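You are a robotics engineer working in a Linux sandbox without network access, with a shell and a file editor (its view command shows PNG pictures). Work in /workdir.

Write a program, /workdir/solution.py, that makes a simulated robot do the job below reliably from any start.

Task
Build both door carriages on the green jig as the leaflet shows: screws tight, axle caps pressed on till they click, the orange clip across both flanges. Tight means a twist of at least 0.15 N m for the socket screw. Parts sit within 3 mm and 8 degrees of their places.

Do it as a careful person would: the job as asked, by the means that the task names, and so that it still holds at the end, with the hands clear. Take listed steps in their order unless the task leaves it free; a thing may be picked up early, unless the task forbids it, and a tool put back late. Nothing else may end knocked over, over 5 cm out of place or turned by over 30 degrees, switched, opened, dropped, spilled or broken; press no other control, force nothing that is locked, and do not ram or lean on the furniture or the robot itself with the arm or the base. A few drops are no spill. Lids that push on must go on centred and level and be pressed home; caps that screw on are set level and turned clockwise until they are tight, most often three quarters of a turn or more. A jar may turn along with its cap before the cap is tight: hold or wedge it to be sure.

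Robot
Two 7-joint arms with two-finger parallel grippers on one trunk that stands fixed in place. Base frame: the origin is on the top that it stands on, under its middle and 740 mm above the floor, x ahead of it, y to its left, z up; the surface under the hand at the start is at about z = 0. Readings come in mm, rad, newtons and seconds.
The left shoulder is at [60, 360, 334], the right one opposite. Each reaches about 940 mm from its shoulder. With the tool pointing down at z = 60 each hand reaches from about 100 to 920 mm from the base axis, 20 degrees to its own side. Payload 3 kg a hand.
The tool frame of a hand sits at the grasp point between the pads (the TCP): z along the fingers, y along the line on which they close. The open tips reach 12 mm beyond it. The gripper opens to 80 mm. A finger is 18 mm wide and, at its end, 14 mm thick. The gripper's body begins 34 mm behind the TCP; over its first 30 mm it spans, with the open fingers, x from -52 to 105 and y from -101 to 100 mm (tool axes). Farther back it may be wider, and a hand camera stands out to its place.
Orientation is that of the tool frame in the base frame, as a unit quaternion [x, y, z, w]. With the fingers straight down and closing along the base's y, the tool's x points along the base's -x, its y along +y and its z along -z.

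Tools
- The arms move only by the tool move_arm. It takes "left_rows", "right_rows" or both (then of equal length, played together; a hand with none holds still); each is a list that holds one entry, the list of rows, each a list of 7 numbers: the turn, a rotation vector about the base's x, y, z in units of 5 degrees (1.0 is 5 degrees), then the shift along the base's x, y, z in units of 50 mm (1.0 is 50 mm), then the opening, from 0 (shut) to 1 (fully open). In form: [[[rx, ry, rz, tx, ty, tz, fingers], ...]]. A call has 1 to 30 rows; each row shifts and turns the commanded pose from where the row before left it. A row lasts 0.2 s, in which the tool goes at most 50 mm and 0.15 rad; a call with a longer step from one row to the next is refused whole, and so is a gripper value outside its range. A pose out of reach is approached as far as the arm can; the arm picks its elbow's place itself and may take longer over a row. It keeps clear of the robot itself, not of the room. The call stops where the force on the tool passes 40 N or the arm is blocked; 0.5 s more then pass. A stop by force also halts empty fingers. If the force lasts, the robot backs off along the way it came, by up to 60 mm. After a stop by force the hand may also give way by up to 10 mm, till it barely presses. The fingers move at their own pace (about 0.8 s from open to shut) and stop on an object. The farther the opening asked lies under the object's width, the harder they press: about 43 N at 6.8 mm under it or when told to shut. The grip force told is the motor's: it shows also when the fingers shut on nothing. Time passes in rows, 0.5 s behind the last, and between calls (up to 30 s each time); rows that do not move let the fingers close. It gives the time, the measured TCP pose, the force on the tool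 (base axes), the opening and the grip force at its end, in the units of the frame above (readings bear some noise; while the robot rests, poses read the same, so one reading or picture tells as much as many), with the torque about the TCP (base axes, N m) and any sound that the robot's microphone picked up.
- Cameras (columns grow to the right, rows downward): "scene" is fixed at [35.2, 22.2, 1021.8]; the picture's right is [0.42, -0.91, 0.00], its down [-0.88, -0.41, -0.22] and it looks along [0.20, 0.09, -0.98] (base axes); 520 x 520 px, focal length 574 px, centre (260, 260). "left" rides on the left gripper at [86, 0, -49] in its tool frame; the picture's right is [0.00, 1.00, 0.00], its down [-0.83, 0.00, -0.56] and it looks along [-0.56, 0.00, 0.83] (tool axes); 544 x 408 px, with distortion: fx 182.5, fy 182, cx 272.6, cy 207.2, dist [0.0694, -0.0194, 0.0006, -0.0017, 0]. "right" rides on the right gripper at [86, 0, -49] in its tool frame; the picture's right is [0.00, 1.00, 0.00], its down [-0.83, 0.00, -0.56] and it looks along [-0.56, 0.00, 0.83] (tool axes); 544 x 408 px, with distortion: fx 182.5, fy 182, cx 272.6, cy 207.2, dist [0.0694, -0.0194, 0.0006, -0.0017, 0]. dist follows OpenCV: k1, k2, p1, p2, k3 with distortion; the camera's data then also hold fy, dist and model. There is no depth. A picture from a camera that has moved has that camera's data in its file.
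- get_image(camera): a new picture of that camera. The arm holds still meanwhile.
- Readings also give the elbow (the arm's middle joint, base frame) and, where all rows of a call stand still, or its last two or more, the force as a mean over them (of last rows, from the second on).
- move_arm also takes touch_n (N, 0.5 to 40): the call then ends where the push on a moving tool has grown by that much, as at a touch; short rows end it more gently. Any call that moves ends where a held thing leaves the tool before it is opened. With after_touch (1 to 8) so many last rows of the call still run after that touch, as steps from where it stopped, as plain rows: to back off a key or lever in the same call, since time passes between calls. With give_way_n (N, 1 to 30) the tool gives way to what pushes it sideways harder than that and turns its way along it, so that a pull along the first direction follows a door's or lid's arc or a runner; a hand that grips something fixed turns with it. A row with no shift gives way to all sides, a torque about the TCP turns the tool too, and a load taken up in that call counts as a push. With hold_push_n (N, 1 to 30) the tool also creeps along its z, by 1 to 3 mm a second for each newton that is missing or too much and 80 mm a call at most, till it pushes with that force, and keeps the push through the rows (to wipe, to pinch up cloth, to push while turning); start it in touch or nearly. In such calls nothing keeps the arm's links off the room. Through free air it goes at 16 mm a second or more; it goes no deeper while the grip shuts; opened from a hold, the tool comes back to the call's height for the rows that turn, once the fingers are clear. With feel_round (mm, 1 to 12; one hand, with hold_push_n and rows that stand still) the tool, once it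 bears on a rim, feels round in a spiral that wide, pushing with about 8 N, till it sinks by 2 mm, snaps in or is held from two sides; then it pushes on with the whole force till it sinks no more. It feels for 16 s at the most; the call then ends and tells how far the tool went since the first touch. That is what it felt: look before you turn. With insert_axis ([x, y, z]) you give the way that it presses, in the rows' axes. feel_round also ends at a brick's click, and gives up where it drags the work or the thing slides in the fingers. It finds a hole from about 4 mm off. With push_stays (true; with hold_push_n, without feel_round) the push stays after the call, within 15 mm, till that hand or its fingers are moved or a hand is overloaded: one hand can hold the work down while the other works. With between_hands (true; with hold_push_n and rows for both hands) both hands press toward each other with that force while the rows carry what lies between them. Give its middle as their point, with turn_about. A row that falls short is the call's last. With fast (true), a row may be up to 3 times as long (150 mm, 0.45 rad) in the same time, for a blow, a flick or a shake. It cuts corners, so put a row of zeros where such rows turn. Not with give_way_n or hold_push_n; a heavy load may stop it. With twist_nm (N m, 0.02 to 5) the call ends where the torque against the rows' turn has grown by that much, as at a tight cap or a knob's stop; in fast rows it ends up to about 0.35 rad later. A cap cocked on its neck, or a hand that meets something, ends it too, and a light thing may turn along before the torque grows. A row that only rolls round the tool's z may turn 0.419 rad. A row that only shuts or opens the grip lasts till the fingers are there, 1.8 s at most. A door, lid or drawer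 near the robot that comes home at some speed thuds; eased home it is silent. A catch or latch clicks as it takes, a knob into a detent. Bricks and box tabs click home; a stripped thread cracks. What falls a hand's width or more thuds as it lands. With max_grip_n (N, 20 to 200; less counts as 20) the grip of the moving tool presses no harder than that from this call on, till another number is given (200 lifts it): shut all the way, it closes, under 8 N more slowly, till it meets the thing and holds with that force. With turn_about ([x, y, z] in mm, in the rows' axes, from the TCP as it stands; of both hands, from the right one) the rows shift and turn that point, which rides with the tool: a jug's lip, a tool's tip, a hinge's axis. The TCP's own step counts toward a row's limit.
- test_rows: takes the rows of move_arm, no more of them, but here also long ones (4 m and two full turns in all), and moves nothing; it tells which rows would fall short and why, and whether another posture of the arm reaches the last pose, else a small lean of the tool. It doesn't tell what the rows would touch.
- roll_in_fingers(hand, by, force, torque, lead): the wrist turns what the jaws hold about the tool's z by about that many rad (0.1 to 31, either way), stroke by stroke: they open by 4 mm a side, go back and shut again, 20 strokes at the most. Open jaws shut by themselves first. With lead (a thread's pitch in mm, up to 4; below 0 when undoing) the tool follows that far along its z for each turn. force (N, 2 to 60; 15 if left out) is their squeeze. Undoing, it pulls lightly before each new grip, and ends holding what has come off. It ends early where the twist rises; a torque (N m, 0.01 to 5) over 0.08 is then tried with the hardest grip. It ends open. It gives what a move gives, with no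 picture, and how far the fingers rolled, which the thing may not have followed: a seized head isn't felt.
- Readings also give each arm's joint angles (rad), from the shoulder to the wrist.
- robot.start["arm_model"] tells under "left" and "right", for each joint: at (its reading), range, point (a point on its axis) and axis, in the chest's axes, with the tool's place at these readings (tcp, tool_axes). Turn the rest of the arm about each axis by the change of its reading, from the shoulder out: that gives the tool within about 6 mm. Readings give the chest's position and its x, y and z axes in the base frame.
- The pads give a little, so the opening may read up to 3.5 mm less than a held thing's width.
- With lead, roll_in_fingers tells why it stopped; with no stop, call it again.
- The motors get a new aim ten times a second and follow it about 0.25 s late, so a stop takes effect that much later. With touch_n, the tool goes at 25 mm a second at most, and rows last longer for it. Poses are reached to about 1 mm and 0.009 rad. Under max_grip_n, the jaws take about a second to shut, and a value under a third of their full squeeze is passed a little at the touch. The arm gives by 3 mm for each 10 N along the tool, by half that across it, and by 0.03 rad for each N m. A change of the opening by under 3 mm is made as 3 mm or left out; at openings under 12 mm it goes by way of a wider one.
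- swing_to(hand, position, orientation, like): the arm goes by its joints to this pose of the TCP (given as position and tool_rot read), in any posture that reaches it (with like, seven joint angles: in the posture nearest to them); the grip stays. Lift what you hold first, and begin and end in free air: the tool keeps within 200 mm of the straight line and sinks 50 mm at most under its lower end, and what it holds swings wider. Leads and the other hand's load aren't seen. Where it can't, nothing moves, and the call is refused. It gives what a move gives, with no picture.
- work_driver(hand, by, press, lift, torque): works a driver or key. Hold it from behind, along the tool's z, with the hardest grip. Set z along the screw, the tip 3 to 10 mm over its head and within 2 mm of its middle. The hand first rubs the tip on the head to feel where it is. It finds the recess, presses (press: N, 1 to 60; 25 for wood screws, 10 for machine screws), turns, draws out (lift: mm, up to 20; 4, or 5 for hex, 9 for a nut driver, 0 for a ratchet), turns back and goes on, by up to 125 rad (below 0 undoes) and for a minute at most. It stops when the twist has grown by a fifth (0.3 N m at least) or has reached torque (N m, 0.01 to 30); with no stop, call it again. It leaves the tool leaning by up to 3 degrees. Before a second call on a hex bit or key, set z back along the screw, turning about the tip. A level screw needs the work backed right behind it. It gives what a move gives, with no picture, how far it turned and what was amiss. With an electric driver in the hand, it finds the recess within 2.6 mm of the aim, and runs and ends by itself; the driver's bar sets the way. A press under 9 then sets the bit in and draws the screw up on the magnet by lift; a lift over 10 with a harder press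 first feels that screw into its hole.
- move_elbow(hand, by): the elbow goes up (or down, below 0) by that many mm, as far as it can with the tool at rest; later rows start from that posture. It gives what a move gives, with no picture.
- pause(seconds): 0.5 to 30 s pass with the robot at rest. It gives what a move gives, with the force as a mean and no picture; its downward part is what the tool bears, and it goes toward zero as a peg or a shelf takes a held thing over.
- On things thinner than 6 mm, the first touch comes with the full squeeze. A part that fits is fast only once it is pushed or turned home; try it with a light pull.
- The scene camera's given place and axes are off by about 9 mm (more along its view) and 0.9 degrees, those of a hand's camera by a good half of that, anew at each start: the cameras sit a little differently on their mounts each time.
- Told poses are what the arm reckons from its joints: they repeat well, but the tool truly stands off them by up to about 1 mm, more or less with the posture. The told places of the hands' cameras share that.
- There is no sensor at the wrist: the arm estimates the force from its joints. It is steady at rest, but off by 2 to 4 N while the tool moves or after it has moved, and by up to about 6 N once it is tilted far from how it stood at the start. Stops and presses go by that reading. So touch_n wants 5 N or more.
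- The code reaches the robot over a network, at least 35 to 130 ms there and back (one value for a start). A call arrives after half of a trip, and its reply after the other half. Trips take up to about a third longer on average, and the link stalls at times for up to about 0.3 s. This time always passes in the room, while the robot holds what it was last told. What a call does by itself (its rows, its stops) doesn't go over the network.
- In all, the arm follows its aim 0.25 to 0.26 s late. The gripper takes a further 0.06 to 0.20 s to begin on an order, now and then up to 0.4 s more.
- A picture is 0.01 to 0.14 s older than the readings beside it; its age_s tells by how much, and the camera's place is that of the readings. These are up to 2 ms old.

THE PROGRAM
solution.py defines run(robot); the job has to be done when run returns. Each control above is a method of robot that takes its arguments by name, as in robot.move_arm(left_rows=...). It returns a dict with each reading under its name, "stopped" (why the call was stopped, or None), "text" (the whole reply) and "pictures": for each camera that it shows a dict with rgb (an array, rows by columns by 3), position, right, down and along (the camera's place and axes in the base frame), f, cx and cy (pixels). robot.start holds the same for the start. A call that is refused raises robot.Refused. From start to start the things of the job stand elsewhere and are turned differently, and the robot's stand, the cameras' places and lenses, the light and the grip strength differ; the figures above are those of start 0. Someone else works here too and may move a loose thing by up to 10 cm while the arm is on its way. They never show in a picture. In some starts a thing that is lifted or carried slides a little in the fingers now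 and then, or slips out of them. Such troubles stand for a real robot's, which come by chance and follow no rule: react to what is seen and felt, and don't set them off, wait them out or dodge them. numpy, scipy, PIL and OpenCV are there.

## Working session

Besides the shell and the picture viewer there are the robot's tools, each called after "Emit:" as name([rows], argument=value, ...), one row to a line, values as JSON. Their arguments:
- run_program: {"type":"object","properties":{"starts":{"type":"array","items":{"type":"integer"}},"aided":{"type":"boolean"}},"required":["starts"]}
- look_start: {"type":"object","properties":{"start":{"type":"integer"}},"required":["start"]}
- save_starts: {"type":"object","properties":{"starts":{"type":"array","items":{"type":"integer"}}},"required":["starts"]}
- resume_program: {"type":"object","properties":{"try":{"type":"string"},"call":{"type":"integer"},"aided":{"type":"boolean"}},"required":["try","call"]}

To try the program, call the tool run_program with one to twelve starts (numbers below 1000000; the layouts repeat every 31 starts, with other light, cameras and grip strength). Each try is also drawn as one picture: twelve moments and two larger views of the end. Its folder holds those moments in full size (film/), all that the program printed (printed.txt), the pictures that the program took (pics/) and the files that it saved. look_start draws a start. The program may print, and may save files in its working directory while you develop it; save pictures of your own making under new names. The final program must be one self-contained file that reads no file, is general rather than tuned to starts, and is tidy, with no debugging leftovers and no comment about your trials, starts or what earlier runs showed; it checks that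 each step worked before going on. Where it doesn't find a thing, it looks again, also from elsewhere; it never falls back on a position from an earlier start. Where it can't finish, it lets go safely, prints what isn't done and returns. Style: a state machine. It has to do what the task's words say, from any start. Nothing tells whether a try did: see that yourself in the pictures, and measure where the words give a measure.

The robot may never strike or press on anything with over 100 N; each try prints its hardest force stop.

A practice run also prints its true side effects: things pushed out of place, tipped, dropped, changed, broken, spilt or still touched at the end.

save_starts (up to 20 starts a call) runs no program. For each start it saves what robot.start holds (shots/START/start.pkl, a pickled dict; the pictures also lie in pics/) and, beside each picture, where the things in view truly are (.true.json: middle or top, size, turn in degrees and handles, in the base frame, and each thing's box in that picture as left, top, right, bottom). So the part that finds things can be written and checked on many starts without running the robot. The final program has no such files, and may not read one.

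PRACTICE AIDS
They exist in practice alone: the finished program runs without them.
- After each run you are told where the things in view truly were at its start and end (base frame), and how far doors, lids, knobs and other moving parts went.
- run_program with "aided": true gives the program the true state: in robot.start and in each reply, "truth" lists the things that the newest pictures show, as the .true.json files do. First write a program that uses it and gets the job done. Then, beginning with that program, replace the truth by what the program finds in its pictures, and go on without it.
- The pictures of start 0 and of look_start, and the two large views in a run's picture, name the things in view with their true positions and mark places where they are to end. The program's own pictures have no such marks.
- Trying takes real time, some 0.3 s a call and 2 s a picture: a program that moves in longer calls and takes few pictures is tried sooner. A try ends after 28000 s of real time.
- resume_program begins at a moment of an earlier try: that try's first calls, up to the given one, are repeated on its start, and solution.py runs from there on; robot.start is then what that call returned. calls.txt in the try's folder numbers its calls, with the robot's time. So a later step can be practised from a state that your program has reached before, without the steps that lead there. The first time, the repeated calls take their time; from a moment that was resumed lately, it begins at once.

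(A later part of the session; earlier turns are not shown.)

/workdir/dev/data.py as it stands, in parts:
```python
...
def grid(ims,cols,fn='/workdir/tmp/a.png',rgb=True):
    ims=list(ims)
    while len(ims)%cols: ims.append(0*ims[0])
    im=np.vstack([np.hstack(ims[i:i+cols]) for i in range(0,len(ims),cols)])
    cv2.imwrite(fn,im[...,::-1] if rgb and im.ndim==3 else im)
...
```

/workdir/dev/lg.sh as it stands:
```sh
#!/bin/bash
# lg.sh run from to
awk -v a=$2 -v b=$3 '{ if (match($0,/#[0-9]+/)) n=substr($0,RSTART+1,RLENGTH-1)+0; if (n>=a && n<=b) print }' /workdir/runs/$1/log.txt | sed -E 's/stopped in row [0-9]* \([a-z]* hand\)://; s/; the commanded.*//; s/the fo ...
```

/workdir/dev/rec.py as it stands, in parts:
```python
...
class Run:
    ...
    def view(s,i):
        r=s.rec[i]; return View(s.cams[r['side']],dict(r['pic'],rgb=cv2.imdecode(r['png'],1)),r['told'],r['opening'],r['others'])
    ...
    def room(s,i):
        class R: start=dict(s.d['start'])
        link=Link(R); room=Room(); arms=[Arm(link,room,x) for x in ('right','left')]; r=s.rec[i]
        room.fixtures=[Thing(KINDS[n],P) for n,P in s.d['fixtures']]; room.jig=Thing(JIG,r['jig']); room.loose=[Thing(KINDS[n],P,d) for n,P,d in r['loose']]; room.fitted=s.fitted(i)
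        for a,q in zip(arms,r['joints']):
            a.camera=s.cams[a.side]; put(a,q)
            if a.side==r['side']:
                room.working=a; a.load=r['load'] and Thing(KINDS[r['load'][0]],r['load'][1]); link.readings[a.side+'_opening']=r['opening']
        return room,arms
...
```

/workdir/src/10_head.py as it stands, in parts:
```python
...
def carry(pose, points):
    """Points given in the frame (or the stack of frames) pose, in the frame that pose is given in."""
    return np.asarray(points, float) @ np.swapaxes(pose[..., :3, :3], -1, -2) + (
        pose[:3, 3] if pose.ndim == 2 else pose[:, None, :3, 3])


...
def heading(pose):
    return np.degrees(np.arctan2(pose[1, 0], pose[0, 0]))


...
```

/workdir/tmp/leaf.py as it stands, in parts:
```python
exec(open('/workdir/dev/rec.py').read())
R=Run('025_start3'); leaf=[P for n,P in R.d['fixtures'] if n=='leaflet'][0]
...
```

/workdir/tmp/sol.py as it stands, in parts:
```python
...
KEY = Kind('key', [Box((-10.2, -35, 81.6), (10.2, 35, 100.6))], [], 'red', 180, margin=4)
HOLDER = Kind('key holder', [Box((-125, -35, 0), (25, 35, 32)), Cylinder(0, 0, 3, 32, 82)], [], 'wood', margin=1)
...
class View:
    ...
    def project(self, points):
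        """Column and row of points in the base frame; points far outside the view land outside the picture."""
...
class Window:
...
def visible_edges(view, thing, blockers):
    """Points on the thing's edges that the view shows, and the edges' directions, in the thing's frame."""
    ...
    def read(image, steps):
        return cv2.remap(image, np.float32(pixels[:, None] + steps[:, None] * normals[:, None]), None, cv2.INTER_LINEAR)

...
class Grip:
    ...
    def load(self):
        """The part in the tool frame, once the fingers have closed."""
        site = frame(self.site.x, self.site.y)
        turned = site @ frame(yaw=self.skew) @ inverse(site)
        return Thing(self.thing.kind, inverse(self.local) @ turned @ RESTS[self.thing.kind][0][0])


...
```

Emit:
run_program(starts=[0,1,2,5,11,6], aided=true)

```text
start 0: the program ran to its end; ended at 922 s after 632 calls; force stops 0; side effects: none; picture: runs/027_start0/film.png
truly, at the start (base frame, mm): roller bracket middle [404.0, 149.0, 13.0], turned 7.0 degrees; anti-jump block middle [440.0, 8.0, 11.0], turned -119.0 degrees; door wheel middle [114.0, 156.0, 6.0], turned 113.0 degrees; roller bracket middle [483.0, 411.0, 13.0], turned -24.0 degrees; anti-jump block middle [259.0, -195.0, 11.0], turned 147.0 degrees; door wheel middle [323.0, 513.0, 6.0], turned -16.0 degrees; door wheel middle [185.0, 267.0, 6.0], turned 18.0 degrees; pair clip middle [112.0, -17.0, 9.0], turned 62.0 degrees; socket screw middle [398.0, -57.0, 5.0], turned -107.0 degrees; axle cap middle [18.0, -170.0, 6.0], turned -62.0 degrees; axle cap middle [89.0, -105.0, 6.0], turned 14.0 degrees; socket screw middle [336.0, -25.0, 5.0], turned -139.0 degrees; axle cap middle [351.0, -168.0, 6.0],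 turned 144.0 degrees; axle cap middle [356.0, -90.0, 6.0], turned -47.0 degrees; leaflet middle [601.0, 89.0, 133.0], turned -90.0 degrees
truly, at the end (base frame, mm): roller bracket middle [266.0, 155.0, 31.0], turned -90.0 degrees; anti-jump block middle [273.0, 155.0, 33.0], turned -90.0 degrees; door wheel middle [282.0, 42.0, 30.0], turned 78.0 degrees; door wheel middle [282.0, 192.0, 30.0], turned 53.0 degrees; roller bracket middle [267.0, 5.0, 31.0], turned -90.0 degrees; anti-jump block middle [274.0, 4.0, 33.0], turned -90.0 degrees; door wheel middle [282.0, 118.0, 30.0], turned -136.0 degrees; door wheel middle [282.0, -32.0, 30.0], turned 163.0 degrees; pair clip middle [235.0, 81.0, 42.0], turned -90.0 degrees; socket screw middle [260.0, 155.0, 31.0], turned -39.0 degrees; axle cap middle [282.0, -32.0, 43.0], turned 163.0 degrees; axle cap middle [282.0, 42.0, 43.0], turned -62.0 degrees; socket screw middle [260.0, 5.0, 31.0], turned -71.0 degrees; axle cap middle [282.0, 118.0, 43.0], turned 144.0 degrees; axle cap middle [282.0, 192.0, 43.0], turned -30.0 degrees; screw holder middle [290.0, -337.0, 16.0], turned -109.0 degrees
Both carriages are built.
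clock 922 real 1425 cpu 43 calls 632 stage 5 search 0 approach 21
#629 REVIEW None: not seen in place at the end

start 1: the program ran to its end; ended at 904 s after 610 calls; force stops 0; side effects: none; picture: runs/027_start1/film.png
truly, at the start (base frame, mm): roller bracket middle [132.0, 63.0, 13.0], turned -21.0 degrees; anti-jump block middle [220.0, -495.0, 11.0], turned -79.0 degrees; door wheel middle [258.0, 81.0, 6.0], turned -119.0 degrees; door wheel middle [372.0, 73.0, 6.0], turned -142.0 degrees; roller bracket middle [444.0, -85.0, 13.0], turned -129.0 degrees; anti-jump block middle [270.0, -358.0, 11.0], turned -4.0 degrees; door wheel middle [494.0, 172.0, 6.0], turned 83.0 degrees; door wheel middle [463.0, 430.0, 6.0], turned 15.0 degrees; pair clip middle [140.0, -171.0, 9.0], turned 23.0 degrees; socket screw middle [145.0, -163.0, 22.0], turned 146.0 degrees; axle cap middle [447.0, -272.0, 6.0], turned 112.0 degrees; axle cap middle [221.0, -289.0, 6.0], turned -40.0 degrees; socket screw middle [491.0, -210.0, 6.0], turned -14.0 degrees; axle cap middle [416.0, -208.0, 6.0], turned 98.0 degrees; axle cap middle [550.0, -401.0, 6.0], turned 174.0 degrees; leaflet middle [638.0, -69.0, 133.0], turned -93.0 degrees
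truly, at the end (base frame, mm): roller bracket middle [316.0, -195.0, 31.0], turned -90.0 degrees; anti-jump block middle [323.0, -195.0, 33.0], turned -90.0 degrees; door wheel middle [331.0, -82.0, 30.0], turned -105.0 degrees; door wheel middle [332.0, -7.0, 30.0], turned -82.0 degrees; roller bracket middle [316.0, -45.0, 31.0], turned -90.0 degrees; anti-jump block middle [323.0, -45.0, 33.0], turned -90.0 degrees; door wheel middle [332.0, -158.0, 30.0], turned 52.0 degrees; door wheel middle [332.0, -233.0, 30.0], turned -46.0 degrees; pair clip middle [285.0, -121.0, 42.0], turned 90.0 degrees; socket screw middle [310.0, -195.0, 31.0], turned -31.0 degrees; axle cap middle [332.0, -82.0, 43.0], turned 78.0 degrees; axle cap middle [332.0, -232.0, 43.0], turned -24.0 degrees; socket screw middle [310.0, -45.0, 31.0], turned -20.0 degrees; axle cap middle [332.0, -8.0, 43.0], turned 159.0 degrees; axle cap middle [332.0, -158.0, 43.0], turned -96.0 degrees; hex key middle [324.0, -535.0, 54.0], turned -89.0 degrees
Both carriages are built.
clock 904 real 1433 cpu 38 calls 610 stage 4 search 0 approach 20
#104 STAGE block: stopped in row 3 (right hand): the arm was blocked (arm near the robot
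#607 REVIEW None: not seen in place at the end

start 2: the program ran to its end; ended at 445 s after 298 calls; force stops 0; side effects: none; picture: runs/027_start2/film.png
truly, at the start (base frame, mm): roller bracket middle [363.0, 513.0, 13.0], turned -34.0 degrees; anti-jump block middle [227.0, 121.0, 11.0], turned -23.0 degrees; door wheel middle [201.0, 191.0, 6.0], turned -92.0 degrees; door wheel middle [235.0, 496.0, 6.0], turned -63.0 degrees; roller bracket middle [490.0, 376.0, 13.0], turned -79.0 degrees; anti-jump block middle [575.0, -232.0, 11.0], turned -45.0 degrees; door wheel middle [439.0, 252.0, 6.0], turned 44.0 degrees; door wheel middle [228.0, 593.0, 6.0], turned 23.0 degrees; pair clip middle [363.0, -119.0, 9.0], turned 11.0 degrees; socket screw middle [283.0, -146.0, 5.0], turned -14.0 degrees; axle cap middle [262.0, -260.0, 6.0], turned -7.0 degrees; axle cap middle [424.0, -2.0, 6.0], turned -58.0 degrees; leaflet middle [614.0, 49.0, 133.0], turned -92.0 degrees; hex key middle [416.0, -379.0, 54.0], turned -72.0 degrees; leaflet middle [931.0, 80.0, 133.0], turned 90.0 degrees; screw holder middle [401.0, -332.0, 16.0], turned -72.0 degrees
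truly, at the end (base frame, mm): roller bracket middle [316.0, 155.0, 31.0], turned -90.0 degrees; anti-jump block middle [324.0, 155.0, 33.0], turned -89.0 degrees; door wheel middle [201.0, 191.0, 6.0], turned -92.0 degrees; door wheel middle [235.0, 496.0, 6.0], turned -63.0 degrees; roller bracket middle [316.0, 5.0, 31.0], turned -90.0 degrees; anti-jump block middle [323.0, 5.0, 33.0], turned -90.0 degrees; door wheel middle [439.0, 252.0, 6.0], turned 44.0 degrees; door wheel middle [228.0, 593.0, 6.0], turned 23.0 degrees; pair clip middle [363.0, -119.0, 9.0], turned 11.0 degrees; socket screw middle [310.0, 155.0, 31.0], turned -7.0 degrees; axle cap middle [262.0, -260.0, 6.0], turned -7.0 degrees; socket screw middle [431.0, -409.0, 5.0], turned -84.0 degrees; axle cap middle [424.0, -2.0, 6.0], turned -58.0 degrees; axle cap middle [137.0, -134.0, 6.0], turned 159.0 degrees; hex key middle [416.0, -377.0, 54.0], turned -71.0 degrees; screw holder middle [400.0, -329.0, 16.0], turned -71.0 degrees
Not done: screw in the block on the right bracket, wheel on the left axle of the left bracket, wheel on the right axle of the left bracket, wheel on the left axle of the right bracket, wheel on the right axle of the right bracket, cap on the left axle of the left bracket, cap on the right axle of the left bracket, cap on the left axle of the right bracket, cap on the right axle of the right bracket, clip (no way to take a screw).
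clock 445 real 709 cpu 38 calls 298 stage 3 search 0 approach 12
#54 PICK bracket: the fingers did not close on the screw
#293 CHOOSE screw: no way to take a screw
#294 CHOOSE screw: no way to take a screw
#294 CHOOSE screw: no way to take a screw
#294 CHOOSE screw: no way to take a screw
#294 CHOOSE screw: no way to take a screw
#294 CHOOSE screw: no way to take a screw
#294 CHOOSE screw: no way to take a screw

start 5: the program ran to its end; ended at 849 s after 590 calls; force stops 0; side effects: none; picture: runs/027_start5/film.png
truly, at the start (base frame, mm): roller bracket middle [488.0, 327.0, 13.0], turned -96.0 degrees; anti-jump block middle [479.0, -226.0, 11.0], turned 127.0 degrees; door wheel middle [179.0, 177.0, 6.0], turned 69.0 degrees; door wheel middle [516.0, 437.0, 6.0], turned -33.0 degrees; roller bracket middle [241.0, 344.0, 13.0], turned 43.0 degrees; anti-jump block middle [151.0, -155.0, 11.0], turned -94.0 degrees; door wheel middle [313.0, 237.0, 6.0], turned 135.0 degrees; door wheel middle [439.0, 162.0, 6.0], turned -28.0 degrees; pair clip middle [453.0, 10.0, 9.0], turned -17.0 degrees; socket screw middle [178.0, -108.0, 5.0], turned -71.0 degrees; axle cap middle [272.0, -229.0, 6.0], turned -74.0 degrees; axle cap middle [123.0, -228.0, 6.0], turned 164.0 degrees; socket screw middle [238.0, -301.0, 6.0], turned 146.0 degrees; axle cap middle [151.0, -35.0, 6.0], turned 149.0 degrees; axle cap middle [185.0, -375.0, 6.0], turned -7.0 degrees; leaflet middle [623.0, 29.0, 133.0], turned -93.0 degrees
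truly, at the end (base frame, mm): roller bracket middle [316.0, 105.0, 31.0], turned -90.0 degrees; anti-jump block middle [323.0, -45.0, 33.0], turned -90.0 degrees; door wheel middle [332.0, -83.0, 30.0], turned 84.0 degrees; door wheel middle [331.0, 68.0, 30.0], turned -78.0 degrees; roller bracket middle [317.0, -45.0, 31.0], turned -90.0 degrees; anti-jump block middle [324.0, 105.0, 33.0], turned -90.0 degrees; door wheel middle [332.0, -8.0, 30.0], turned 104.0 degrees; door wheel middle [332.0, 143.0, 30.0], turned 32.0 degrees; pair clip middle [285.0, 30.0, 42.0], turned -90.0 degrees; socket screw middle [310.0, 105.0, 31.0], turned -38.0 degrees; axle cap middle [332.0, -9.0, 43.0], turned -91.0 degrees; axle cap middle [332.0, -83.0, 43.0], turned -166.0 degrees; socket screw middle [310.0, -45.0, 31.0], turned -2.0 degrees; axle cap middle [332.0, 68.0, 43.0], turned 75.0 degrees; axle cap middle [332.0, 142.0, 43.0], turned 128.0 degrees
Both carriages are built.
clock 849 real 1283 cpu 37 calls 590 stage 4 search 0 approach 20
#403 PICK wheel: the fingers met something on their way to the wheel
#587 REVIEW None: not seen in place at the end

start 11: the program ran to its end; ended at 1358 s after 834 calls; force stops 1, the hardest at 40 N; side effects: none; picture: runs/027_start11/film.png
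truly, at the start (base frame, mm): roller bracket middle [173.0, 68.0, 13.0], turned -106.0 degrees; anti-jump block middle [444.0, -165.0, 11.0], turned 7.0 degrees; door wheel middle [196.0, 418.0, 6.0], turned 163.0 degrees; door wheel middle [511.0, 335.0, 6.0], turned -10.0 degrees; roller bracket middle [424.0, 190.0, 13.0], turned -149.0 degrees; anti-jump block middle [216.0, -486.0, 11.0], turned 63.0 degrees; door wheel middle [413.0, -69.0, 6.0], turned 4.0 degrees; door wheel middle [182.0, 200.0, 6.0], turned 168.0 degrees; pair clip middle [419.0, -271.0, 9.0], turned -179.0 degrees; socket screw middle [405.0, -378.0, 5.0], turned -23.0 degrees; axle cap middle [119.0, -261.0, 6.0], turned 113.0 degrees; axle cap middle [255.0, -317.0, 6.0], turned 162.0 degrees; socket screw middle [371.0, -330.0, 5.0], turned -72.0 degrees; axle cap middle [228.0, -201.0, 6.0], turned -46.0 degrees; axle cap middle [310.0, -323.0, 6.0], turned 61.0 degrees; hex key middle [483.0, -488.0, 54.0], turned -74.0 degrees
truly, at the end (base frame, mm): roller bracket middle [316.0, -195.0, 31.0], turned -90.0 degrees; anti-jump block middle [323.0, -45.0, 33.0], turned -90.0 degrees; door wheel middle [332.0, -232.0, 30.0], turned -16.0 degrees; door wheel middle [332.0, -82.0, 30.0], turned -76.0 degrees; roller bracket middle [316.0, -45.0, 31.0], turned -90.0 degrees; anti-jump block middle [323.0, -195.0, 33.0], turned -89.0 degrees; door wheel middle [332.0, -7.0, 30.0], turned -116.0 degrees; door wheel middle [332.0, -158.0, 30.0], turned -178.0 degrees; pair clip middle [419.0, -271.0, 9.0], turned -179.0 degrees; socket screw middle [310.0, -195.0, 31.0], turned -37.0 degrees; axle cap middle [332.0, -82.0, 43.0], turned 28.0 degrees; socket screw middle [310.0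, -45.0, 31.0], turned -55.0 degrees; axle cap middle [332.0, -8.0, 43.0], turned -120.0 degrees; axle cap middle [425.0, -134.0, 8.0], turned -60.0 degrees; hex key middle [487.0, -494.0, 54.0], turned -72.0 degrees; screw holder middle [471.0, -444.0, 16.0], turned -72.0 degrees
Not done: cap on the left axle of the right bracket, cap on the right axle of the right bracket, clip (the fingers did not close on the cap).
clock 1358 real 1946 cpu 73 calls 834 stage 10 search 3 approach 45
#60 PICK bracket: the fingers did not close on the cap
#513 STAGE wheel: the part left the fingers
#526 STAGE wheel: the part left the fingers
#583 CARRY cap: the part left the fingers
#597 PICK cap: the fingers did not close on the cap
#646 PICK cap: the fingers did not close on the cap
#668 PICK cap: the fingers did not close on the cap
#688 FIT cap: the cap on the left axle of the right bracket did not click

start 6: the program ran to its end; ended at 895 s after 615 calls; force stops 0; side effects: none; picture: runs/027_start6/film.png
truly, at the start (base frame, mm): roller bracket middle [172.0, 183.0, 13.0], turned 119.0 degrees; anti-jump block middle [439.0, 176.0, 11.0], turned -99.0 degrees; door wheel middle [494.0, 413.0, 6.0], turned 77.0 degrees; door wheel middle [294.0, 385.0, 6.0], turned 66.0 degrees; roller bracket middle [210.0, 602.0, 13.0], turned -169.0 degrees; anti-jump block middle [425.0, 18.0, 11.0], turned -130.0 degrees; door wheel middle [465.0, 285.0, 6.0], turned -113.0 degrees; door wheel middle [340.0, 642.0, 6.0], turned -175.0 degrees; pair clip middle [230.0, -139.0, 9.0], turned -19.0 degrees; socket screw middle [200.0, -265.0, 5.0], turned -21.0 degrees; axle cap middle [86.0, -89.0, 6.0], turned -65.0 degrees; axle cap middle [355.0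, -64.0, 6.0], turned 64.0 degrees; socket screw middle [494.0, -103.0, 5.0], turned -122.0 degrees; axle cap middle [171.0, -33.0, 6.0], turned 48.0 degrees; axle cap middle [267.0, -251.0, 6.0], turned 65.0 degrees; leaflet middle [641.0, 115.0, 133.0], turned -92.0 degrees
truly, at the end (base frame, mm): roller bracket middle [316.0, 255.0, 31.0], turned -90.0 degrees; anti-jump block middle [323.0, 105.0, 33.0], turned -90.0 degrees; door wheel middle [333.0, 142.0, 30.0], turned 46.0 degrees; door wheel middle [331.0, 68.0, 30.0], turned -25.0 degrees; roller bracket middle [316.0, 105.0, 31.0], turned -90.0 degrees; anti-jump block middle [323.0, 255.0, 33.0], turned -89.0 degrees; door wheel middle [332.0, 291.0, 30.0], turned -68.0 degrees; door wheel middle [332.0, 217.0, 30.0], turned 49.0 degrees; pair clip middle [285.0, 179.0, 42.0], turned -90.0 degrees; socket screw middle [310.0, 255.0, 31.0], turned -4.0 degrees; axle cap middle [332.0, 68.0, 43.0], turned 70.0 degrees; axle cap middle [332.0, 292.0, 43.0], turned 123.0 degrees; socket screw middle [310.0, 105.0, 31.0], turned -1.0 degrees; axle cap middle [332.0, 218.0, 43.0], turned 107.0 degrees; axle cap middle [332.0, 142.0, 43.0], turned 109.0 degrees
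Both carriages are built.
clock 895 real 1365 cpu 38 calls 615 stage 4 search 0 approach 20
#611 REVIEW None: not seen in place at the end
```

```bash
cd /workdir; dev/lg.sh 027_start2 44 62; echo ......; dev/lg.sh 027_start11 48 80
```

```text
 #44 look l [18]
 #45 72.2 l n=8  at [289.8,-50.1,180.7] F[-1.6,-0.1,-1.1] op 79.9 
 #46 look l [19]
 loose [('cap',[262.3,-260.1,5.1],1.5),('screw',[421.1,-421.4,5.4],2.8),('block',[574.1,-232.7,11],3.7),('clip',[362.6,-119.5,8.8],0.9),('cap',[182.5,-275.3,5.1],2.2),('cap',[136.9,-134.2,5.1],1.7),('
== CHOOSE None #46
 grip screw [421.1,-421.4,5.4] right direct=False yaw -62 tilt 55 skew -20 site 13,0 op 45.0 cost 34.3 cpu 1.2
== APPROACH left bracket #46
 #47 85.1 l n=19  at [372.3,565.9,260.8] F[-0.6,-0.6,0.1] op 79.9 
 #48 87.1 swing l n=0  at [348.8,589,262.7] F[-1.8,-0.2,1.6] op 79.9 
 #49 88.7 l n=5  at [245.5,654.5,270.7] F[0,-0.5,0.2] op 79.9 
 #50 91.5 r n=11  at [432.8,-441.5,49.1] F[-0.9,-2.4,-0.9] op 45.1 
 #51 look r [20]
 refit screw ['ON_TOP'] moved [0,0,0] turn [0,0,0] sup 0.74 out 0.62 shown 1.00 -> [420.5,-421.3,5.4] 47.7 TRUE d=[0.5,0.3,-0.4] yaw=-77.0 tilt=79
== PICK left bracket #51
 #52 92.8 r n=2  at [429.3,-437.1,40.3] F[0.3,-2.8,0] op 45.1 
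 #53 94.7 r n=7 {'touch_n': 9} at [424.6,-427.6,18.8] F[0.3,-3.1,-0.5] op 45.1 
 #54 95.9 r n=1  at [424.3,-427.4,18.6] F[-0.6,-2.5,-1.1] op 0.0 
 !! TROUBLE the fingers did not close on the screw
== RECOVER left bracket #54
 #55 97.0 r n=1  at [424.3,-427.4,18.5] F[-0.5,-2.5,-0.9] op 20.0 
 #56 98.6 r n=5  at [435.5,-448,63.2] F[-0.7,-2.4,-1.4] op 20.0 
== CHOOSE left bracket #56
 grip screw [420.5,-421.3,5.4] right direct=False yaw -62 tilt 55 skew -20 site 13,0 op 45.0 cost 39.3 cpu 0.9
== APPROACH left bracket #56
 #57 100.7 r n=3  at [431.2,-441.4,49.4] F[0.2,-2.2,-0.3] op 45.1 
 #58 look r [21]
 refit screw ['ON_TOP'] moved [0,0,0] turn [0,0,0] sup 0.79 out 0.64 shown 1.00 -> [431.1,-409.7,5.4] 40.6 TRUE d=[-0.1,0.7,-0.4] yaw=-84.0 tilt=79
== CHOOSE left bracket #58
 grip bracket [363.1,512.3,13] left direct=True yaw -34 tilt 11 skew 0 site 0,-31.5 op 19.0 cost 5.3 cpu 3.5
== APPROACH left bracket #58
 #59 107.4 r n=12  at [244.2,-653.9,268.9] F[-0.4,-1.7,0.2] op 45.1 
 #60 111.0 l n=15  at [349,482.7,75] F[-0.5,1.1,-0.2] op 18.6 
 #61 look l [22]
== CHOOSE left bracket #61
 grip bracket [412.6,534.5,13] left direct=True yaw -37 tilt 11 skew 0 site 0,-31.5 op 19.0 cost 2.6 cpu 0.2
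== APPROACH left bracket #61
 #62 112.6 l n=3  at [398.5,506.6,75.2] F[-1.6,0.2,0.7] op 18.6 
......
 #48 81.7 l n=8  at [289.3,-50.2,179.6] F[-2.1,2.2,-1.3] op 79.9 
 #49 look l [19]
 loose [('block',[215.5,-486.1,11],1.8),('clip',[418,-271,8.9],1.6),('cap',[254.7,-316.7,5.1],2.0),('cap',[309.1,-322.5,5.1],1.9),('screw',[404.5,-377.3,5.4],2.2),('screw',[370.5,-330.2,5.4],1.9),('bl
== CHOOSE None #49
 grip cap [119.1,-261.2,5.1] right direct=False yaw 60 tilt 58 skew 0 site 0,0 op 24.0 cost 25.8 cpu 4.0
== APPROACH left bracket #49
 #50 99.5 l n=19  at [373.4,565.5,260.5] F[-0.6,-2.3,1] op 79.9 
 #51 102.3 swing l n=0  at [349,588.4,263.1] F[-2.4,-1,0.6] op 79.9 
 #52 104.0 l n=5  at [245.2,654.7,270.1] F[-0.5,0.1,-1.1] op 79.9 
 #53 108.6 r n=20  at [132.8,-240.2,51.8] F[-0.3,-1.1,3] op 23.5 
 #54 110.7 swing r n=0  at [132.9,-239.7,51.6] F[-0.5,-2.8,2.5] op 23.5 
 #55 look r [20]
 refit cap ['ON_TOP'] moved [0,0,0] turn [0,0,0.1] sup 0.60 out 0.86 shown 1.00 -> [118.9,-261.5,5.1] 0.3 TRUE d=[0.1,0.5,0.9] yaw=113.0 tilt=0
== PICK left bracket #55
 #56 112.1 r n=2  at [129,-244.1,41.9] F[0.3,-1.9,1.4] op 23.5 
 #57 113.1 r n=2  at [130.2,-243.1,41.8] F[-0.4,-1.9,0.5] op 23.5 
 #58 114.2 r n=2  at [129.5,-244.2,43.1] F[0.2,-2.9,0.4] op 23.5 
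 #59 116.2 r n=7 {'touch_n': 9} at [123.9,-253.7,21.5] F[-0.3,-0.5,1.2] op 23.5 
 #60 117.4 r n=1  at [123.9,-254,21.4] F[2.1,-1.5,1] op 0.0 
 !! TROUBLE the fingers did not close on the cap
== RECOVER left bracket #60
 #61 118.5 r n=1  at [123.9,-254,21.3] F[2.1,-1.5,1] op 19.9 
 #62 120.1 r n=5  at [135.7,-233.2,64.4] F[1,-1.7,0.4] op 19.9 
== CHOOSE left bracket #62
 grip cap [118.9,-261.5,5.1] right direct=False yaw 60 tilt 58 skew 0 site 0,0 op 24.0 cost 30.3 cpu 1.3
== APPROACH left bracket #62
 #63 122.4 r n=2  at [132.7,-239.1,51.9] F[-0.5,-1.2,1] op 24.0 
 #64 look r [21]
== CHOOSE left bracket #64
 grip bracket [423.5,190.2,13] right direct=True yaw 31 tilt -0 skew 0 site 0,-31.5 op 19.0 cost 1.2 cpu 2.3
== APPROACH left bracket #64
 #65 129.2 r n=17  at [407.7,217,75.7] F[0.6,-1.1,0.9] op 19.0 
 #66 look r [22]
 refit bracket ['ON_TOP'] moved [0,0,0] turn [0,0,0] sup 0.69 out 0.88 shown 0.96 -> [422.9,190.1,13] -148.4 TRUE d=[1.1,-0.1,0] yaw=-149.0 tilt=0
== PICK left bracket #66
 #67 130.8 r n=3  at [406.8,217.3,44.5] F[1.9,-3,0] op 19.0 
 #68 132.6 r n=6 {'touch_n': 9} at [407.5,216.9,20.1] F[0.7,-3.8,1.8] op 19.0 
 #69 133.7 r n=1  at [407.5,216.8,20.4] F[0.4,-4.2,1.7] op 3.8 
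 #70 look r [23]
 refit bracket ['GRIPPED'] moved [0.3,-0.1,0] turn [0,0,0.1] sup 0.61 out 0.72 shown 0.77 -> [423.5,189.7,13] -148.2 TRUE d=[0.5,0.3,0] yaw=-148.0 tilt=0
 #71 135.4 r n=5  at [406.4,216.2,75.3] F[1.8,-1.6,-4.4] op 3.8 
== CARRY left bracket #71
 #72 139.2 r n=15  at [285.2,-43.7,78.3] F[3,-3.3,-3.2] op 3.8 
 #73 look r [24]
 refit bracket ['STEADY'] moved [-0.1,0,0] turn [0,0.1,0] sup 0.71 out 0.64 shown 0.77 -> [316.7,-44,70.9] -89.9 TRUE d=[0.3,0,0.1] yaw=-90.0 tilt=0
 refit bracket ['SLID'] moved [-0.1,0,0] turn [0,0.1,0] sup 0.71 out 0.64 shown 0.77 -> [316.7,-44,70.9] -89.9 TRUE d=[0.3,0,0.1] yaw=-90.0 tilt=0
 refit jig ['SETTLED'] moved [0,0,0] turn [0,0,0] sup 0.42 out 0.51 shown 0.55 -> [314.9,-119.6,13.4] -90.0 
 #74 140.8 r n=4  at [285.1,-44.7,53.1] F[2.3,-4,-2.5] op 3.8 
== FIT left bracket #74
 #75 look r [25]
 refit bracket ['STEADY'] moved [-0.1,0,0] turn [0,0.1,0] sup 0.70 out 0.71 shown 0.77 -> [316,-45,45.2] -90.2 TRUE d=[1,0,0.8] yaw=-90.0 tilt=1
 refit bracket ['SLID'] moved [-0.2,-0.1,0.1] turn [0,0.1,0] sup 0.70 out 0.71 shown 0.77 -> [316,-45,45.2] -90.2 TRUE d=[1,0,0.8] yaw=-90.0 tilt=1
 refit jig ['SETTLED'] moved [-0.1,0,0] turn [0,0,0] sup 0.65 out 0.40 shown 0.53 -> [314.8,-119.6,13.4] -90.1 
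 #76 142.1 r n=2  at [284.9,-44.8,51.9] F[1.7,-2.9,-3] op 3.8 
 #77 143.1 r n=2  at [285.3,-43.7,52.1] F[0.9,-4.1,-3.4] op 3.8 
 #78 144.1 r n=2  at [284.3,-44.4,52.7] F[1.6,-3,-3.7] op 3.8 
 #79 146.3 r n=8 {'touch_n': 7} at [285,-44.6,38.4] F[2,-1.9,1.2] op 3.8 
 #80 147.3 r n=1  at [284.6,-44.7,37.2] F[2.7,-2.1,2.2] op 12.7 
```

```bash
cd /workdir; sed -n '47,52p' runs/027_start11/calls.txt | cut -c1-150; grep -n "grip screw\|grip cap\|grip clip\|TROUBLE" runs/027_start11/log.txt | cut -c1-150 | head -50; python - <<'E'
import pickle,numpy as np
for r in ('027_start11','027_start2'):
    d=pickle.load(open(f'/workdir/runs/{r}/rec.pkl','rb')); last=None
    for x in d['rec']:
        for t in x['truth']:
            if t['name']=='screw holder' and (t['centre'],t['yaw'])!=last: last=(t['centre'],t['yaw']); print(r,x['n'],x['state'],last)
E
```

```text
47 79.4 s get_image
48 81.7 s move_arm
49 81.8 s get_image
50 99.5 s move_arm
51 102.3 s swing_to
52 104.0 s move_arm
53:  grip cap [119.1, -261.2, 5.1] right direct=False yaw 60 tilt 58 skew 0 site 0,0 op 24.0 cost 25.8 cpu 4.0
68:  !! TROUBLE the fingers did not close on the cap
73:  grip cap [118.9, -261.5, 5.1] right direct=False yaw 60 tilt 58 skew 0 site 0,0 op 24.0 cost 30.3 cpu 1.3
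254:  grip screw [370.9, -330.4, 5.4] left direct=False yaw -17 tilt -0 skew 0 site 21.6,0 op 28.0 cost 2.1 cpu 1.1
278:  grip screw [150.0, -199.7, 5.4] right direct=True yaw 90 tilt 45 skew 0 site 21.6,0 op 28.0 cost 3.8 cpu 0.2
423:  grip screw [404.5, -377.3, 5.4] right direct=False yaw -169 tilt 0 skew -22 site 21.6,0 op 39.0 cost 8.0 cpu 0.4
445:  grip screw [370.0, -339.7, 5.4] right direct=True yaw 150 tilt 41 skew 0 site 21.6,0 op 28.0 cost 6.0 cpu 0.2
717:  !! TROUBLE the part left the fingers
743:  !! TROUBLE the part left the fingers
789:  grip cap [227.4, -200.5, 5.1] left direct=True yaw -15 tilt 0 skew 0 site 0,0 op 31.0 cost 0.7 cpu 0.7
826:  grip cap [308.8, -322.2, 5.1] left direct=True yaw 105 tilt 11 skew 0 site 0,0 op 31.0 cost 4.3 cpu 0.5
843:  !! TROUBLE the part left the fingers
851:  grip cap [245.5, -297.3, 5.1] right direct=False yaw -45 tilt 34 skew 0 site 0,0 op 31.0 cost 12.7 cpu 1.8
866:  !! TROUBLE the fingers did not close on the cap
871:  grip cap [254.7, -316.4, 5.1] right direct=False yaw -75 tilt 45 skew 0 site 0,0 op 31.0 cost 11.7 cpu 1.6
893:  grip cap [190.0, -219.7, 5.1] left direct=True yaw -135 tilt -0 skew 0 site 0,0 op 31.0 cost 4.0 cpu 0.6
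902:  grip cap [190.2, -218.5, 5.1] left direct=True yaw -135 tilt -0 skew 0 site 0,0 op 31.0 cost 0.1 cpu 0.6
937:  grip cap [245.9, -299.1, 5.1] right direct=False yaw -60 tilt 45 skew 0 site 0,0 op 31.0 cost 13.6 cpu 1.1
951:  !! TROUBLE the fingers did not close on the cap
956:  grip cap [247.8, -297.1, 5.1] right direct=False yaw -64 tilt 45 skew 0 site 0,0 op 31.0 cost 18.8 cpu 1.1
962:  grip cap [248.5, -299.6, 5.1] right direct=False yaw -67 tilt 45 skew 0 site 0,0 op 31.0 cost 17.2 cpu 1.9
968:  grip cap [249.3, -298.6, 5.1] left direct=True yaw -91 tilt -11 skew 0 site 0,0 op 31.0 cost 8.9 cpu 0.4
977:  grip cap [247.4, -301.2, 5.1] right direct=False yaw -45 tilt 55 skew 0 site 0,0 op 31.0 cost 17.1 cpu 1.7
992:  !! TROUBLE the fingers did not close on the cap
997:  grip cap [248.0, -299.5, 5.1] left direct=True yaw -91 tilt -11 skew 0 site 0,0 op 31.0 cost 9.8 cpu 0.3
1028:  !! TROUBLE the cap on the left axle of the right bracket did not click
1042:  grip cap [430.0, -139.7, 10.3] left direct=True yaw -105 tilt -0 skew 0 site 0,0 op 31.0 cost 0.3 cpu 0.9
1048:  grip cap [428.7, -136.9, 5.1] left direct=True yaw -105 tilt 0 skew 0 site 0,0 op 31.0 cost 0.1 cpu 0.8
1057:  !! TROUBLE the fingers did not close on the cap
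1062:  grip cap [428.8, -137.4, 5.1] left direct=True yaw -135 tilt 0 skew 0 site 0,0 op 31.0 cost 0.2 cpu 0.4
1072:  !! TROUBLE the fingers did not close on the cap
1077:  grip cap [427.4, -137.4, 5.1] left direct=True yaw -165 tilt -0 skew 0 site 0,0 op 31.0 cost 0.3 cpu 0.5
1083:  grip cap [430.6, -131.4, 5.1] left direct=True yaw 165 tilt -0 skew 0 site 0,0 op 31.0 cost 0.4 cpu 0.9
1113:  !! TROUBLE the cap on the left axle of the right bracket did not click
1126:  grip cap [430.0, -139.7, 5.4] left direct=True yaw -165 tilt -0 skew 0 site 0,0 op 31.0 cost 0.4 cpu 0.8
1132:  grip cap [428.2, -138.1, 5.1] left direct=True yaw -165 tilt -0 skew 0 site 0,0 op 31.0 cost 0.5 cpu 0.8
1161:  !! TROUBLE the cap on the left axle of the right bracket did not click
1174:  grip cap [430.0, -139.7, 5.1] left direct=True yaw -165 tilt -0 skew 0 site 0,0 op 31.0 cost 0.4 cpu 0.8
1180:  grip cap [428.3, -139.8, 5.1] left direct=True yaw -165 tilt 0 skew 0 site 0,0 op 31.0 cost 0.5 cpu 0.8
1189:  !! TROUBLE the fingers did not close on the cap
1194:  grip cap [428.1, -139.7, 5.1] left direct=True yaw 165 tilt 0 skew 0 site 0,0 op 31.0 cost 0.5 cpu 0.5
1204:  !! TROUBLE the fingers did not close on the cap
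1209:  grip cap [427.7, -139.7, 5.1] left direct=True yaw -15 tilt 0 skew 0 site 0,0 op 31.0 cost 1.0 cpu 0.5
1219:  !! TROUBLE the fingers did not close on the cap
1224:  grip cap [425.9, -140.4, 5.1] left direct=True yaw -60 tilt 0 skew 0 site 0,0 op 31.0 cost 1.6 cpu 0.5
1256:  !! TROUBLE the cap on the left axle of the right bracket did not click
1269:  grip cap [430.0, -139.7, 5.1] left direct=True yaw -60 tilt 0 skew 0 site 0,0 op 31.0 cost 0.7 cpu 0.8
1275:  grip cap [425.0, -134.0, 5.1] left direct=True yaw -75 tilt -0 skew 0 site 0,0 op 31.0 cost 1.4 cpu 0.8
1284:  !! TROUBLE the fingers met something on their way to the cap
1288:  grip cap [426.5, -134.2, 5.1] left direct=True yaw 120 tilt -0 skew 0 site 0,0 op 31.0 cost 2.4 cpu 0.5
027_start11 11 SURVEY ([469.0, -440.0, 16.0], -74.0)
027_start11 310 PICK ([471.0, -444.0, 16.0], -72.0)
027_start2 5 SURVEY ([401.0, -332.0, 16.0], -72.0)
027_start2 58 APPROACH ([400.0, -329.0, 16.0], -71.0)
```

```bash
cd /workdir; dev/lg.sh 027_start11 303 313; dev/lg.sh 027_start11 505 515;  dev/lg.sh 027_start11 521 528; dev/lg.sh 027_start11 578 600; cat > tmp/v1.py <<'E'
exec(open('/workdir/dev/rec.py').read())
R=Run('027_start11'); idx={r['n']:i for i,r in enumerate(R.rec)}
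ims=[]
for i,r in enumerate(R.rec):
    if 300<r['n']<312 or 584<r['n']<596:
        v=R.view(i); room,arms=R.room(i); im=cv2.resize(v.rgb,None,fx=1,fy=1)
        for t in room.fixtures:
            if t.kind in (KEY,HOLDER):
                for q in v.project(carry(t.pose,visible_edges(v,t,[])[0])): cv2.circle(im,tuple(np.round(q).astype(int)),1,(255,0,255),-1)
        cv2.putText(im,f"{r['n']} {r['state']}",(4,14),0,0.5,(255,255,0),1); ims.append(im)
        print(r['n'],[(t['name'],t['centre'],t['yaw'],t['tilt']) for t in r['truth'] if t['name'] in('axle cap','hex key','screw holder')])
print([(n,P[:3,3],heading(P)) for n,P in R.d['fixtures'] if 'key' in n])
grid(ims,2)
E
python tmp/v1.py
```

```text
 #303 470.4 r n=3  at [311.2,-44.4,88.3] F[-1.3,-1.3,-0.7] op 18.7 
 #304 look r [55]
 refit screw ['SETTLED'] moved [1.1,-0.2,0] turn [0,0,0] sup 0.87 out 0.51 shown 1.00 -> [309,-45,31] -89.9 TRUE d=[1,0,0] yaw=-55.0 tilt=0
== CHOOSE screw in the block on the left bracket #304
 grip screw [404.5,-377.3,5.4] right direct=False yaw -169 tilt 0 skew -22 site 21.6,0 op 39.0 cost 8.0 cpu 0.4
== APPROACH screw in the block on the right bracket #304
 #305 473.9 r n=11  at [397.4,-381.7,69.6] F[3,-3,0.1] op 38.6 
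 #306 look r [56]
 refit screw ['ON_TOP'] moved [0.2,-0.3,0] turn [0,0,0.8] sup 0.60 out 0.49 shown 1.00 -> [404.7,-377.6,5.4] -146.1 TRUE d=[0.3,-0.4,-0.4] yaw=-23.0 tilt=79
== PICK screw in the block on the right bracket #306
 #307 475.4 r n=3  at [398.1,-382.1,37.7] F[2.6,-2.1,1.6] op 38.6 
 #308 477.2 r n=6 {'touch_n': 9} at [398.3,-382.1,14.5] F[0.9,-3.3,0.3] op 38.6 
 #309 478.5 r n=1  at [398.3,-382,14.6] F[0.5,-3,0] op 11.8 
 #310 look r [57]
 refit screw ['GRIPPED'] moved [0,0,0] turn [0,0,0] sup 0.00 out 0.59 shown 0.70 -> [406,-380.5,5.4] -168.1 TRUE d=[-2,0.5,0.6] yaw=-58.0 tilt=83
 #311 480.3 r n=5  at [398.8,-382,68.9] F[1.7,-2.7,-0.3] op 11.8 
== STAGE screw in the block on the right bracket #311
 #312 look r [58]
 refit screw ['STEADY'] moved [0,-0.1,0] turn [0,0,0] sup 0.21 out 0.65 shown 0.70 -> [406.3,-380.5,59.6] -168.5 TRUE d=[-1.3,0.5,0.4] yaw=-58.0 tilt=83
 refit screw ['SLID'] moved [0,0,0.9] turn [0,0,0] sup 0.26 out 0.68 shown 0.69 -> [406.3,-380.5,60.4] -168.5 TRUE d=[-1.3,0.5,-0.4] yaw=-58.0 tilt=83
 #313 482.9 r n=7  at [363.1,-335.5,60.1] F[0.8,-4,1.2] op 11.8 
 #505 765.6 l n=9  at [201.8,441.4,67.4] F[-1.9,0.3,2.8] op 49.2 
 #506 look l [81]
 refit wheel ['ON_TOP'] moved [0,0,0] turn [0,0,0] sup 0.80 out 0.83 shown 1.00 -> [196.5,418.1,5.8] 0 TRUE d=[-0.5,-0.1,0.2] yaw=163.0 tilt=0
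== PICK wheel on the right axle of the right bracket #506
 #507 767.2 l n=3  at [199.4,429.4,38.7] F[-2.6,0.7,0.7] op 49.2 
 #508 769.0 l n=6 {'touch_n': 9} at [197.5,420.9,15.7] F[-2.1,1.3,2.5] op 49.2 
 #509 770.2 l n=1  at [197.4,421,15.8] F[-2.2,1.3,2.6] op 33.1 
 #510 look l [82]
 refit wheel ['GRIPPED'] moved [-0.2,-0.2,0] turn [0,0,0] sup 0.75 out 0.88 shown 0.78 -> [196.6,417.8,5.8] 0.0 TRUE d=[0.4,0.2,0.2] yaw=163.0 tilt=0
 #511 772.0 l n=5  at [202.9,440.9,67.3] F[-3.1,0,1.1] op 33.1 
== STAGE wheel on the right axle of the right bracket #511
 #512 look l [83]
 refit wheel ['STEADY'] moved [0.1,-0.2,0.1] turn [0,0,0] sup 0.74 out 0.87 shown 0.78 -> [202,437.8,57.4] 0.1 TRUE d=[0,0.2,-0.4] yaw=163.0 tilt=0
 refit wheel ['SLID'] moved [0.1,-0.3,0.9] turn [0,0,0] sup 0.79 out 0.87 shown 0.77 -> [201.9,437.8,58.2] 0.1 TRUE d=[0.1,0.2,-1.2] yaw=163.0 tilt=0
 #513 774.9 l n=19  at [300.7,338.8,63.6] F[-3.5,0,0.7] op 0.0 [' the held thing left the tool
 !! TROUBLE the part left the fingers
== RECOVER wheel on the right axle of the right bracket #513
 #514 775.9 l n=1  at [300.8,338.7,63.6] F[-3.9,0,1.1] op 19.9 
 #515 777.5 l n=5  at [314.1,352.8,109.9] F[-1,-1.5,2.4] op 19.9 
== CHOOSE wheel on the right axle of the right bracket #515
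== SEARCH wheel on the right axle of the right bracket #515
 #521 786.0 l n=6 {'touch_n': 9} at [286.6,366.8,16.7] F[-1,1.1,1.2] op 49.0 
 #522 787.6 l n=1  at [286.5,366.8,16.7] F[-0.8,1,1.3] op 32.4 
 #523 look l [86]
 refit wheel ['GRIPPED'] moved [0.1,0.1,0] turn [0,0,0] sup 0.54 out 0.87 shown 0.77 -> [286,366.3,5.8] 0 TRUE d=[0,0.7,0.2] yaw=125.0 tilt=0
 #524 789.4 l n=5  at [293.5,374.2,70.8] F[-2.5,0.9,0.2] op 32.4 
== STAGE wheel on the right axle of the right bracket #524
 #525 look l [87]
 refit wheel ['STEADY'] moved [0.1,0,0] turn [0,0,0] sup 0.46 out 0.83 shown 0.77 -> [293,374.1,59.9] 0.1 TRUE d=[0,-0.1,0.1] yaw=125.0 tilt=0
 refit wheel ['SLID'] moved [0,0,0.3] turn [0,0,0] sup 0.46 out 0.83 shown 0.77 -> [293,374.1,60.1] 0.1 TRUE d=[0,-0.1,-0.1] yaw=125.0 tilt=0
 #526 792.5 l n=12  at [296.9,159,62.9] F[-2,0.3,0.7] op 0.0 [' the held thing left the tool
 !! TROUBLE the part left the fingers
== RECOVER wheel on the right axle of the right bracket #526
 #527 793.5 l n=1  at [297,159,62.9] F[-1.5,0.1,0.7] op 19.9 
 #528 795.2 l n=5  at [306.1,162,112.3] F[-1.6,-1,-0.2] op 19.9 
== CHOOSE wheel on the right axle of the right bracket #528
== SEARCH wheel on the right axle of the right bracket #528
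 #578 882.4 l n=2  at [308.7,-320.1,39.7] F[-1.9,-0.8,1] op 30.7 
 #579 884.5 l n=7 {'touch_n': 9} at [309.1,-321.9,15.4] F[-0.9,-0.1,2.4] op 30.7 
 #580 885.5 l n=1  at [309.2,-322.2,15.3] F[-1.3,0.8,0.6] op 14.9 
 #581 look l [100]
 refit cap ['GRIPPED'] moved [0.1,-0.6,0] turn [0,0,0] sup 0.60 out 0.92 shown 0.65 -> [309.7,-323.2,5.1] 0.1 TRUE d=[0.3,0.2,0.9] yaw=61.0 tilt=0
 #582 887.3 l n=5  at [307.3,-316.6,69.7] F[-3.1,0.7,0.8] op 14.9 
== CARRY cap on the right axle of the left bracket #582
 #583 888.9 l n=28  at [358.9,-311.9,128.7] F[0.2,0.4,-0.5] op 0.0 [' the held thing left the tool
 !! TROUBLE the part left the fingers
== RECOVER cap on the right axle of the left bracket #583
 #584 890.1 l n=1  at [358.9,-311.8,128.8] F[-0.2,0.1,-0.6] op 19.9 
== CHOOSE cap on the right axle of the left bracket #584
== SEARCH cap on the right axle of the left bracket #584
 #585 892.0 l n=6  at [325.3,-252.5,151.8] F[-2.1,-1.5,0.5] op 79.9 
 #586 look l [101]
== CHOOSE cap on the right axle of the left bracket #586
 grip cap [245.5,-297.3,5.1] right direct=False yaw -45 tilt 34 skew 0 site 0,0 op 31.0 cost 12.7 cpu 1.8
== APPROACH cap on the right axle of the left bracket #586
 #587 900.5 l n=28  at [577.3,439.4,355] F[-0.7,-0.8,-1.2] op 79.9 
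 #588 902.1 l n=5  at [502.6,551.4,366.1] F[-0.4,-0.5,1] op 79.9 
 #589 904.4 swing l n=0  at [484.9,570.2,367.2] F[-1.7,0,2.4] op 79.9 
 #590 908.1 l n=15  at [244.5,654.8,270.2] F[-2.1,-2,3.3] op 79.9 
 #591 911.5 r n=14  at [258.9,-310.3,69.4] F[3.8,-3.3,0.4] op 31.0 
 #592 look r [102]
 refit cap ['ON_TOP'] moved [0,-0.1,0] turn [0,0,0.1] sup 0.36 out 0.76 shown 1.00 -> [247.8,-298.2,5.1] 0.2 TRUE d=[0.2,0.2,2.9] yaw=-46.0 tilt=90
== PICK cap on the right axle of the left bracket #592
 #593 913.0 r n=3  at [255,-304.1,40.3] F[0.5,-1.8,2.5] op 31.0 
 #594 914.1 r n=2  at [254.5,-305.1,39.2] F[2.3,-1.2,2.4] op 31.0 
 #595 915.1 r n=2  at [255.1,-304,40.4] F[1.5,-2.9,0.9] op 31.0 
 #596 917.1 r n=7 {'touch_n': 9} at [250.3,-299.7,16.9] F[1.3,-3.1,2.7] op 31.0 
 #597 918.3 r n=1  at [250.3,-299.6,16.9] F[1.9,-2.8,3.3] op 11.5 
 !! TROUBLE the fingers did not close on the cap
== RECOVER cap on the right axle of the left bracket #597
 #598 919.9 r n=1  at [250.3,-299.6,16.8] F[1.9,-2.8,3.3] op 20.4 
 #599 921.5 r n=5  at [260.9,-310.3,64.7] F[1.8,-4.1,2.7] op 20.4 
== CHOOSE cap on the right axle of the left bracket #599
 grip cap [254.7,-316.4,5.1] right direct=False yaw -75 tilt 45 skew 0 site 0,0 op 31.0 cost 11.7 cpu 1.6
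== APPROACH cap on the right axle of the left bracket #599
 #600 925.0 r n=6  at [261.1,-339.6,67.5] F[-0.1,-1.8,-1.8] op 31.4 
304 [('axle cap', [102.0, -288.0, 6.0], 150.0, 180), ('axle cap', [255.0, -317.0, 6.0], 162.0, 0), ('axle cap', [228.0, -201.0, 6.0], -46.0, 0), ('axle cap', [310.0, -323.0, 6.0], 61.0, 0)]
306 [('axle cap', [102.0, -288.0, 6.0], 150.0, 180), ('axle cap', [255.0, -317.0, 6.0], 162.0, 0), ('axle cap', [228.0, -201.0, 6.0], -46.0, 0), ('axle cap', [310.0, -323.0, 6.0], 61.0, 0), ('screw holder', [469.0, -440.0, 16.0], -74.0, 0)]
310 [('axle cap', [102.0, -288.0, 6.0], 150.0, 180), ('axle cap', [255.0, -317.0, 6.0], 162.0, 0), ('axle cap', [228.0, -201.0, 6.0], -46.0, 0), ('axle cap', [310.0, -323.0, 6.0], 61.0, 0), ('screw holder', [471.0, -444.0, 16.0], -72.0, 0)]
586 [('axle cap', [102.0, -288.0, 6.0], 150.0, 180), ('axle cap', [255.0, -317.0, 6.0], 163.0, 0), ('axle cap', [332.0, -8.0, 43.0], -121.0, 0), ('axle cap', [248.0, -298.0, 8.0], -46.0, 90), ('screw holder', [471.0, -444.0, 16.0], -72.0, 0)]
592 [('axle cap', [102.0, -288.0, 6.0], 150.0, 180), ('axle cap', [255.0, -317.0, 6.0], 163.0, 0), ('axle cap', [332.0, -8.0, 43.0], -121.0, 0), ('axle cap', [248.0, -298.0, 8.0], -46.0, 90), ('screw holder', [471.0, -444.0, 16.0], -72.0, 0)]
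[('key', array([ 482.8, -487.4,   -0. ]), np.float64(106.06193717647521)), ('key holder', array([ 482.5, -487.7,   -0. ]), np.float64(-73.89290169570839))]
```

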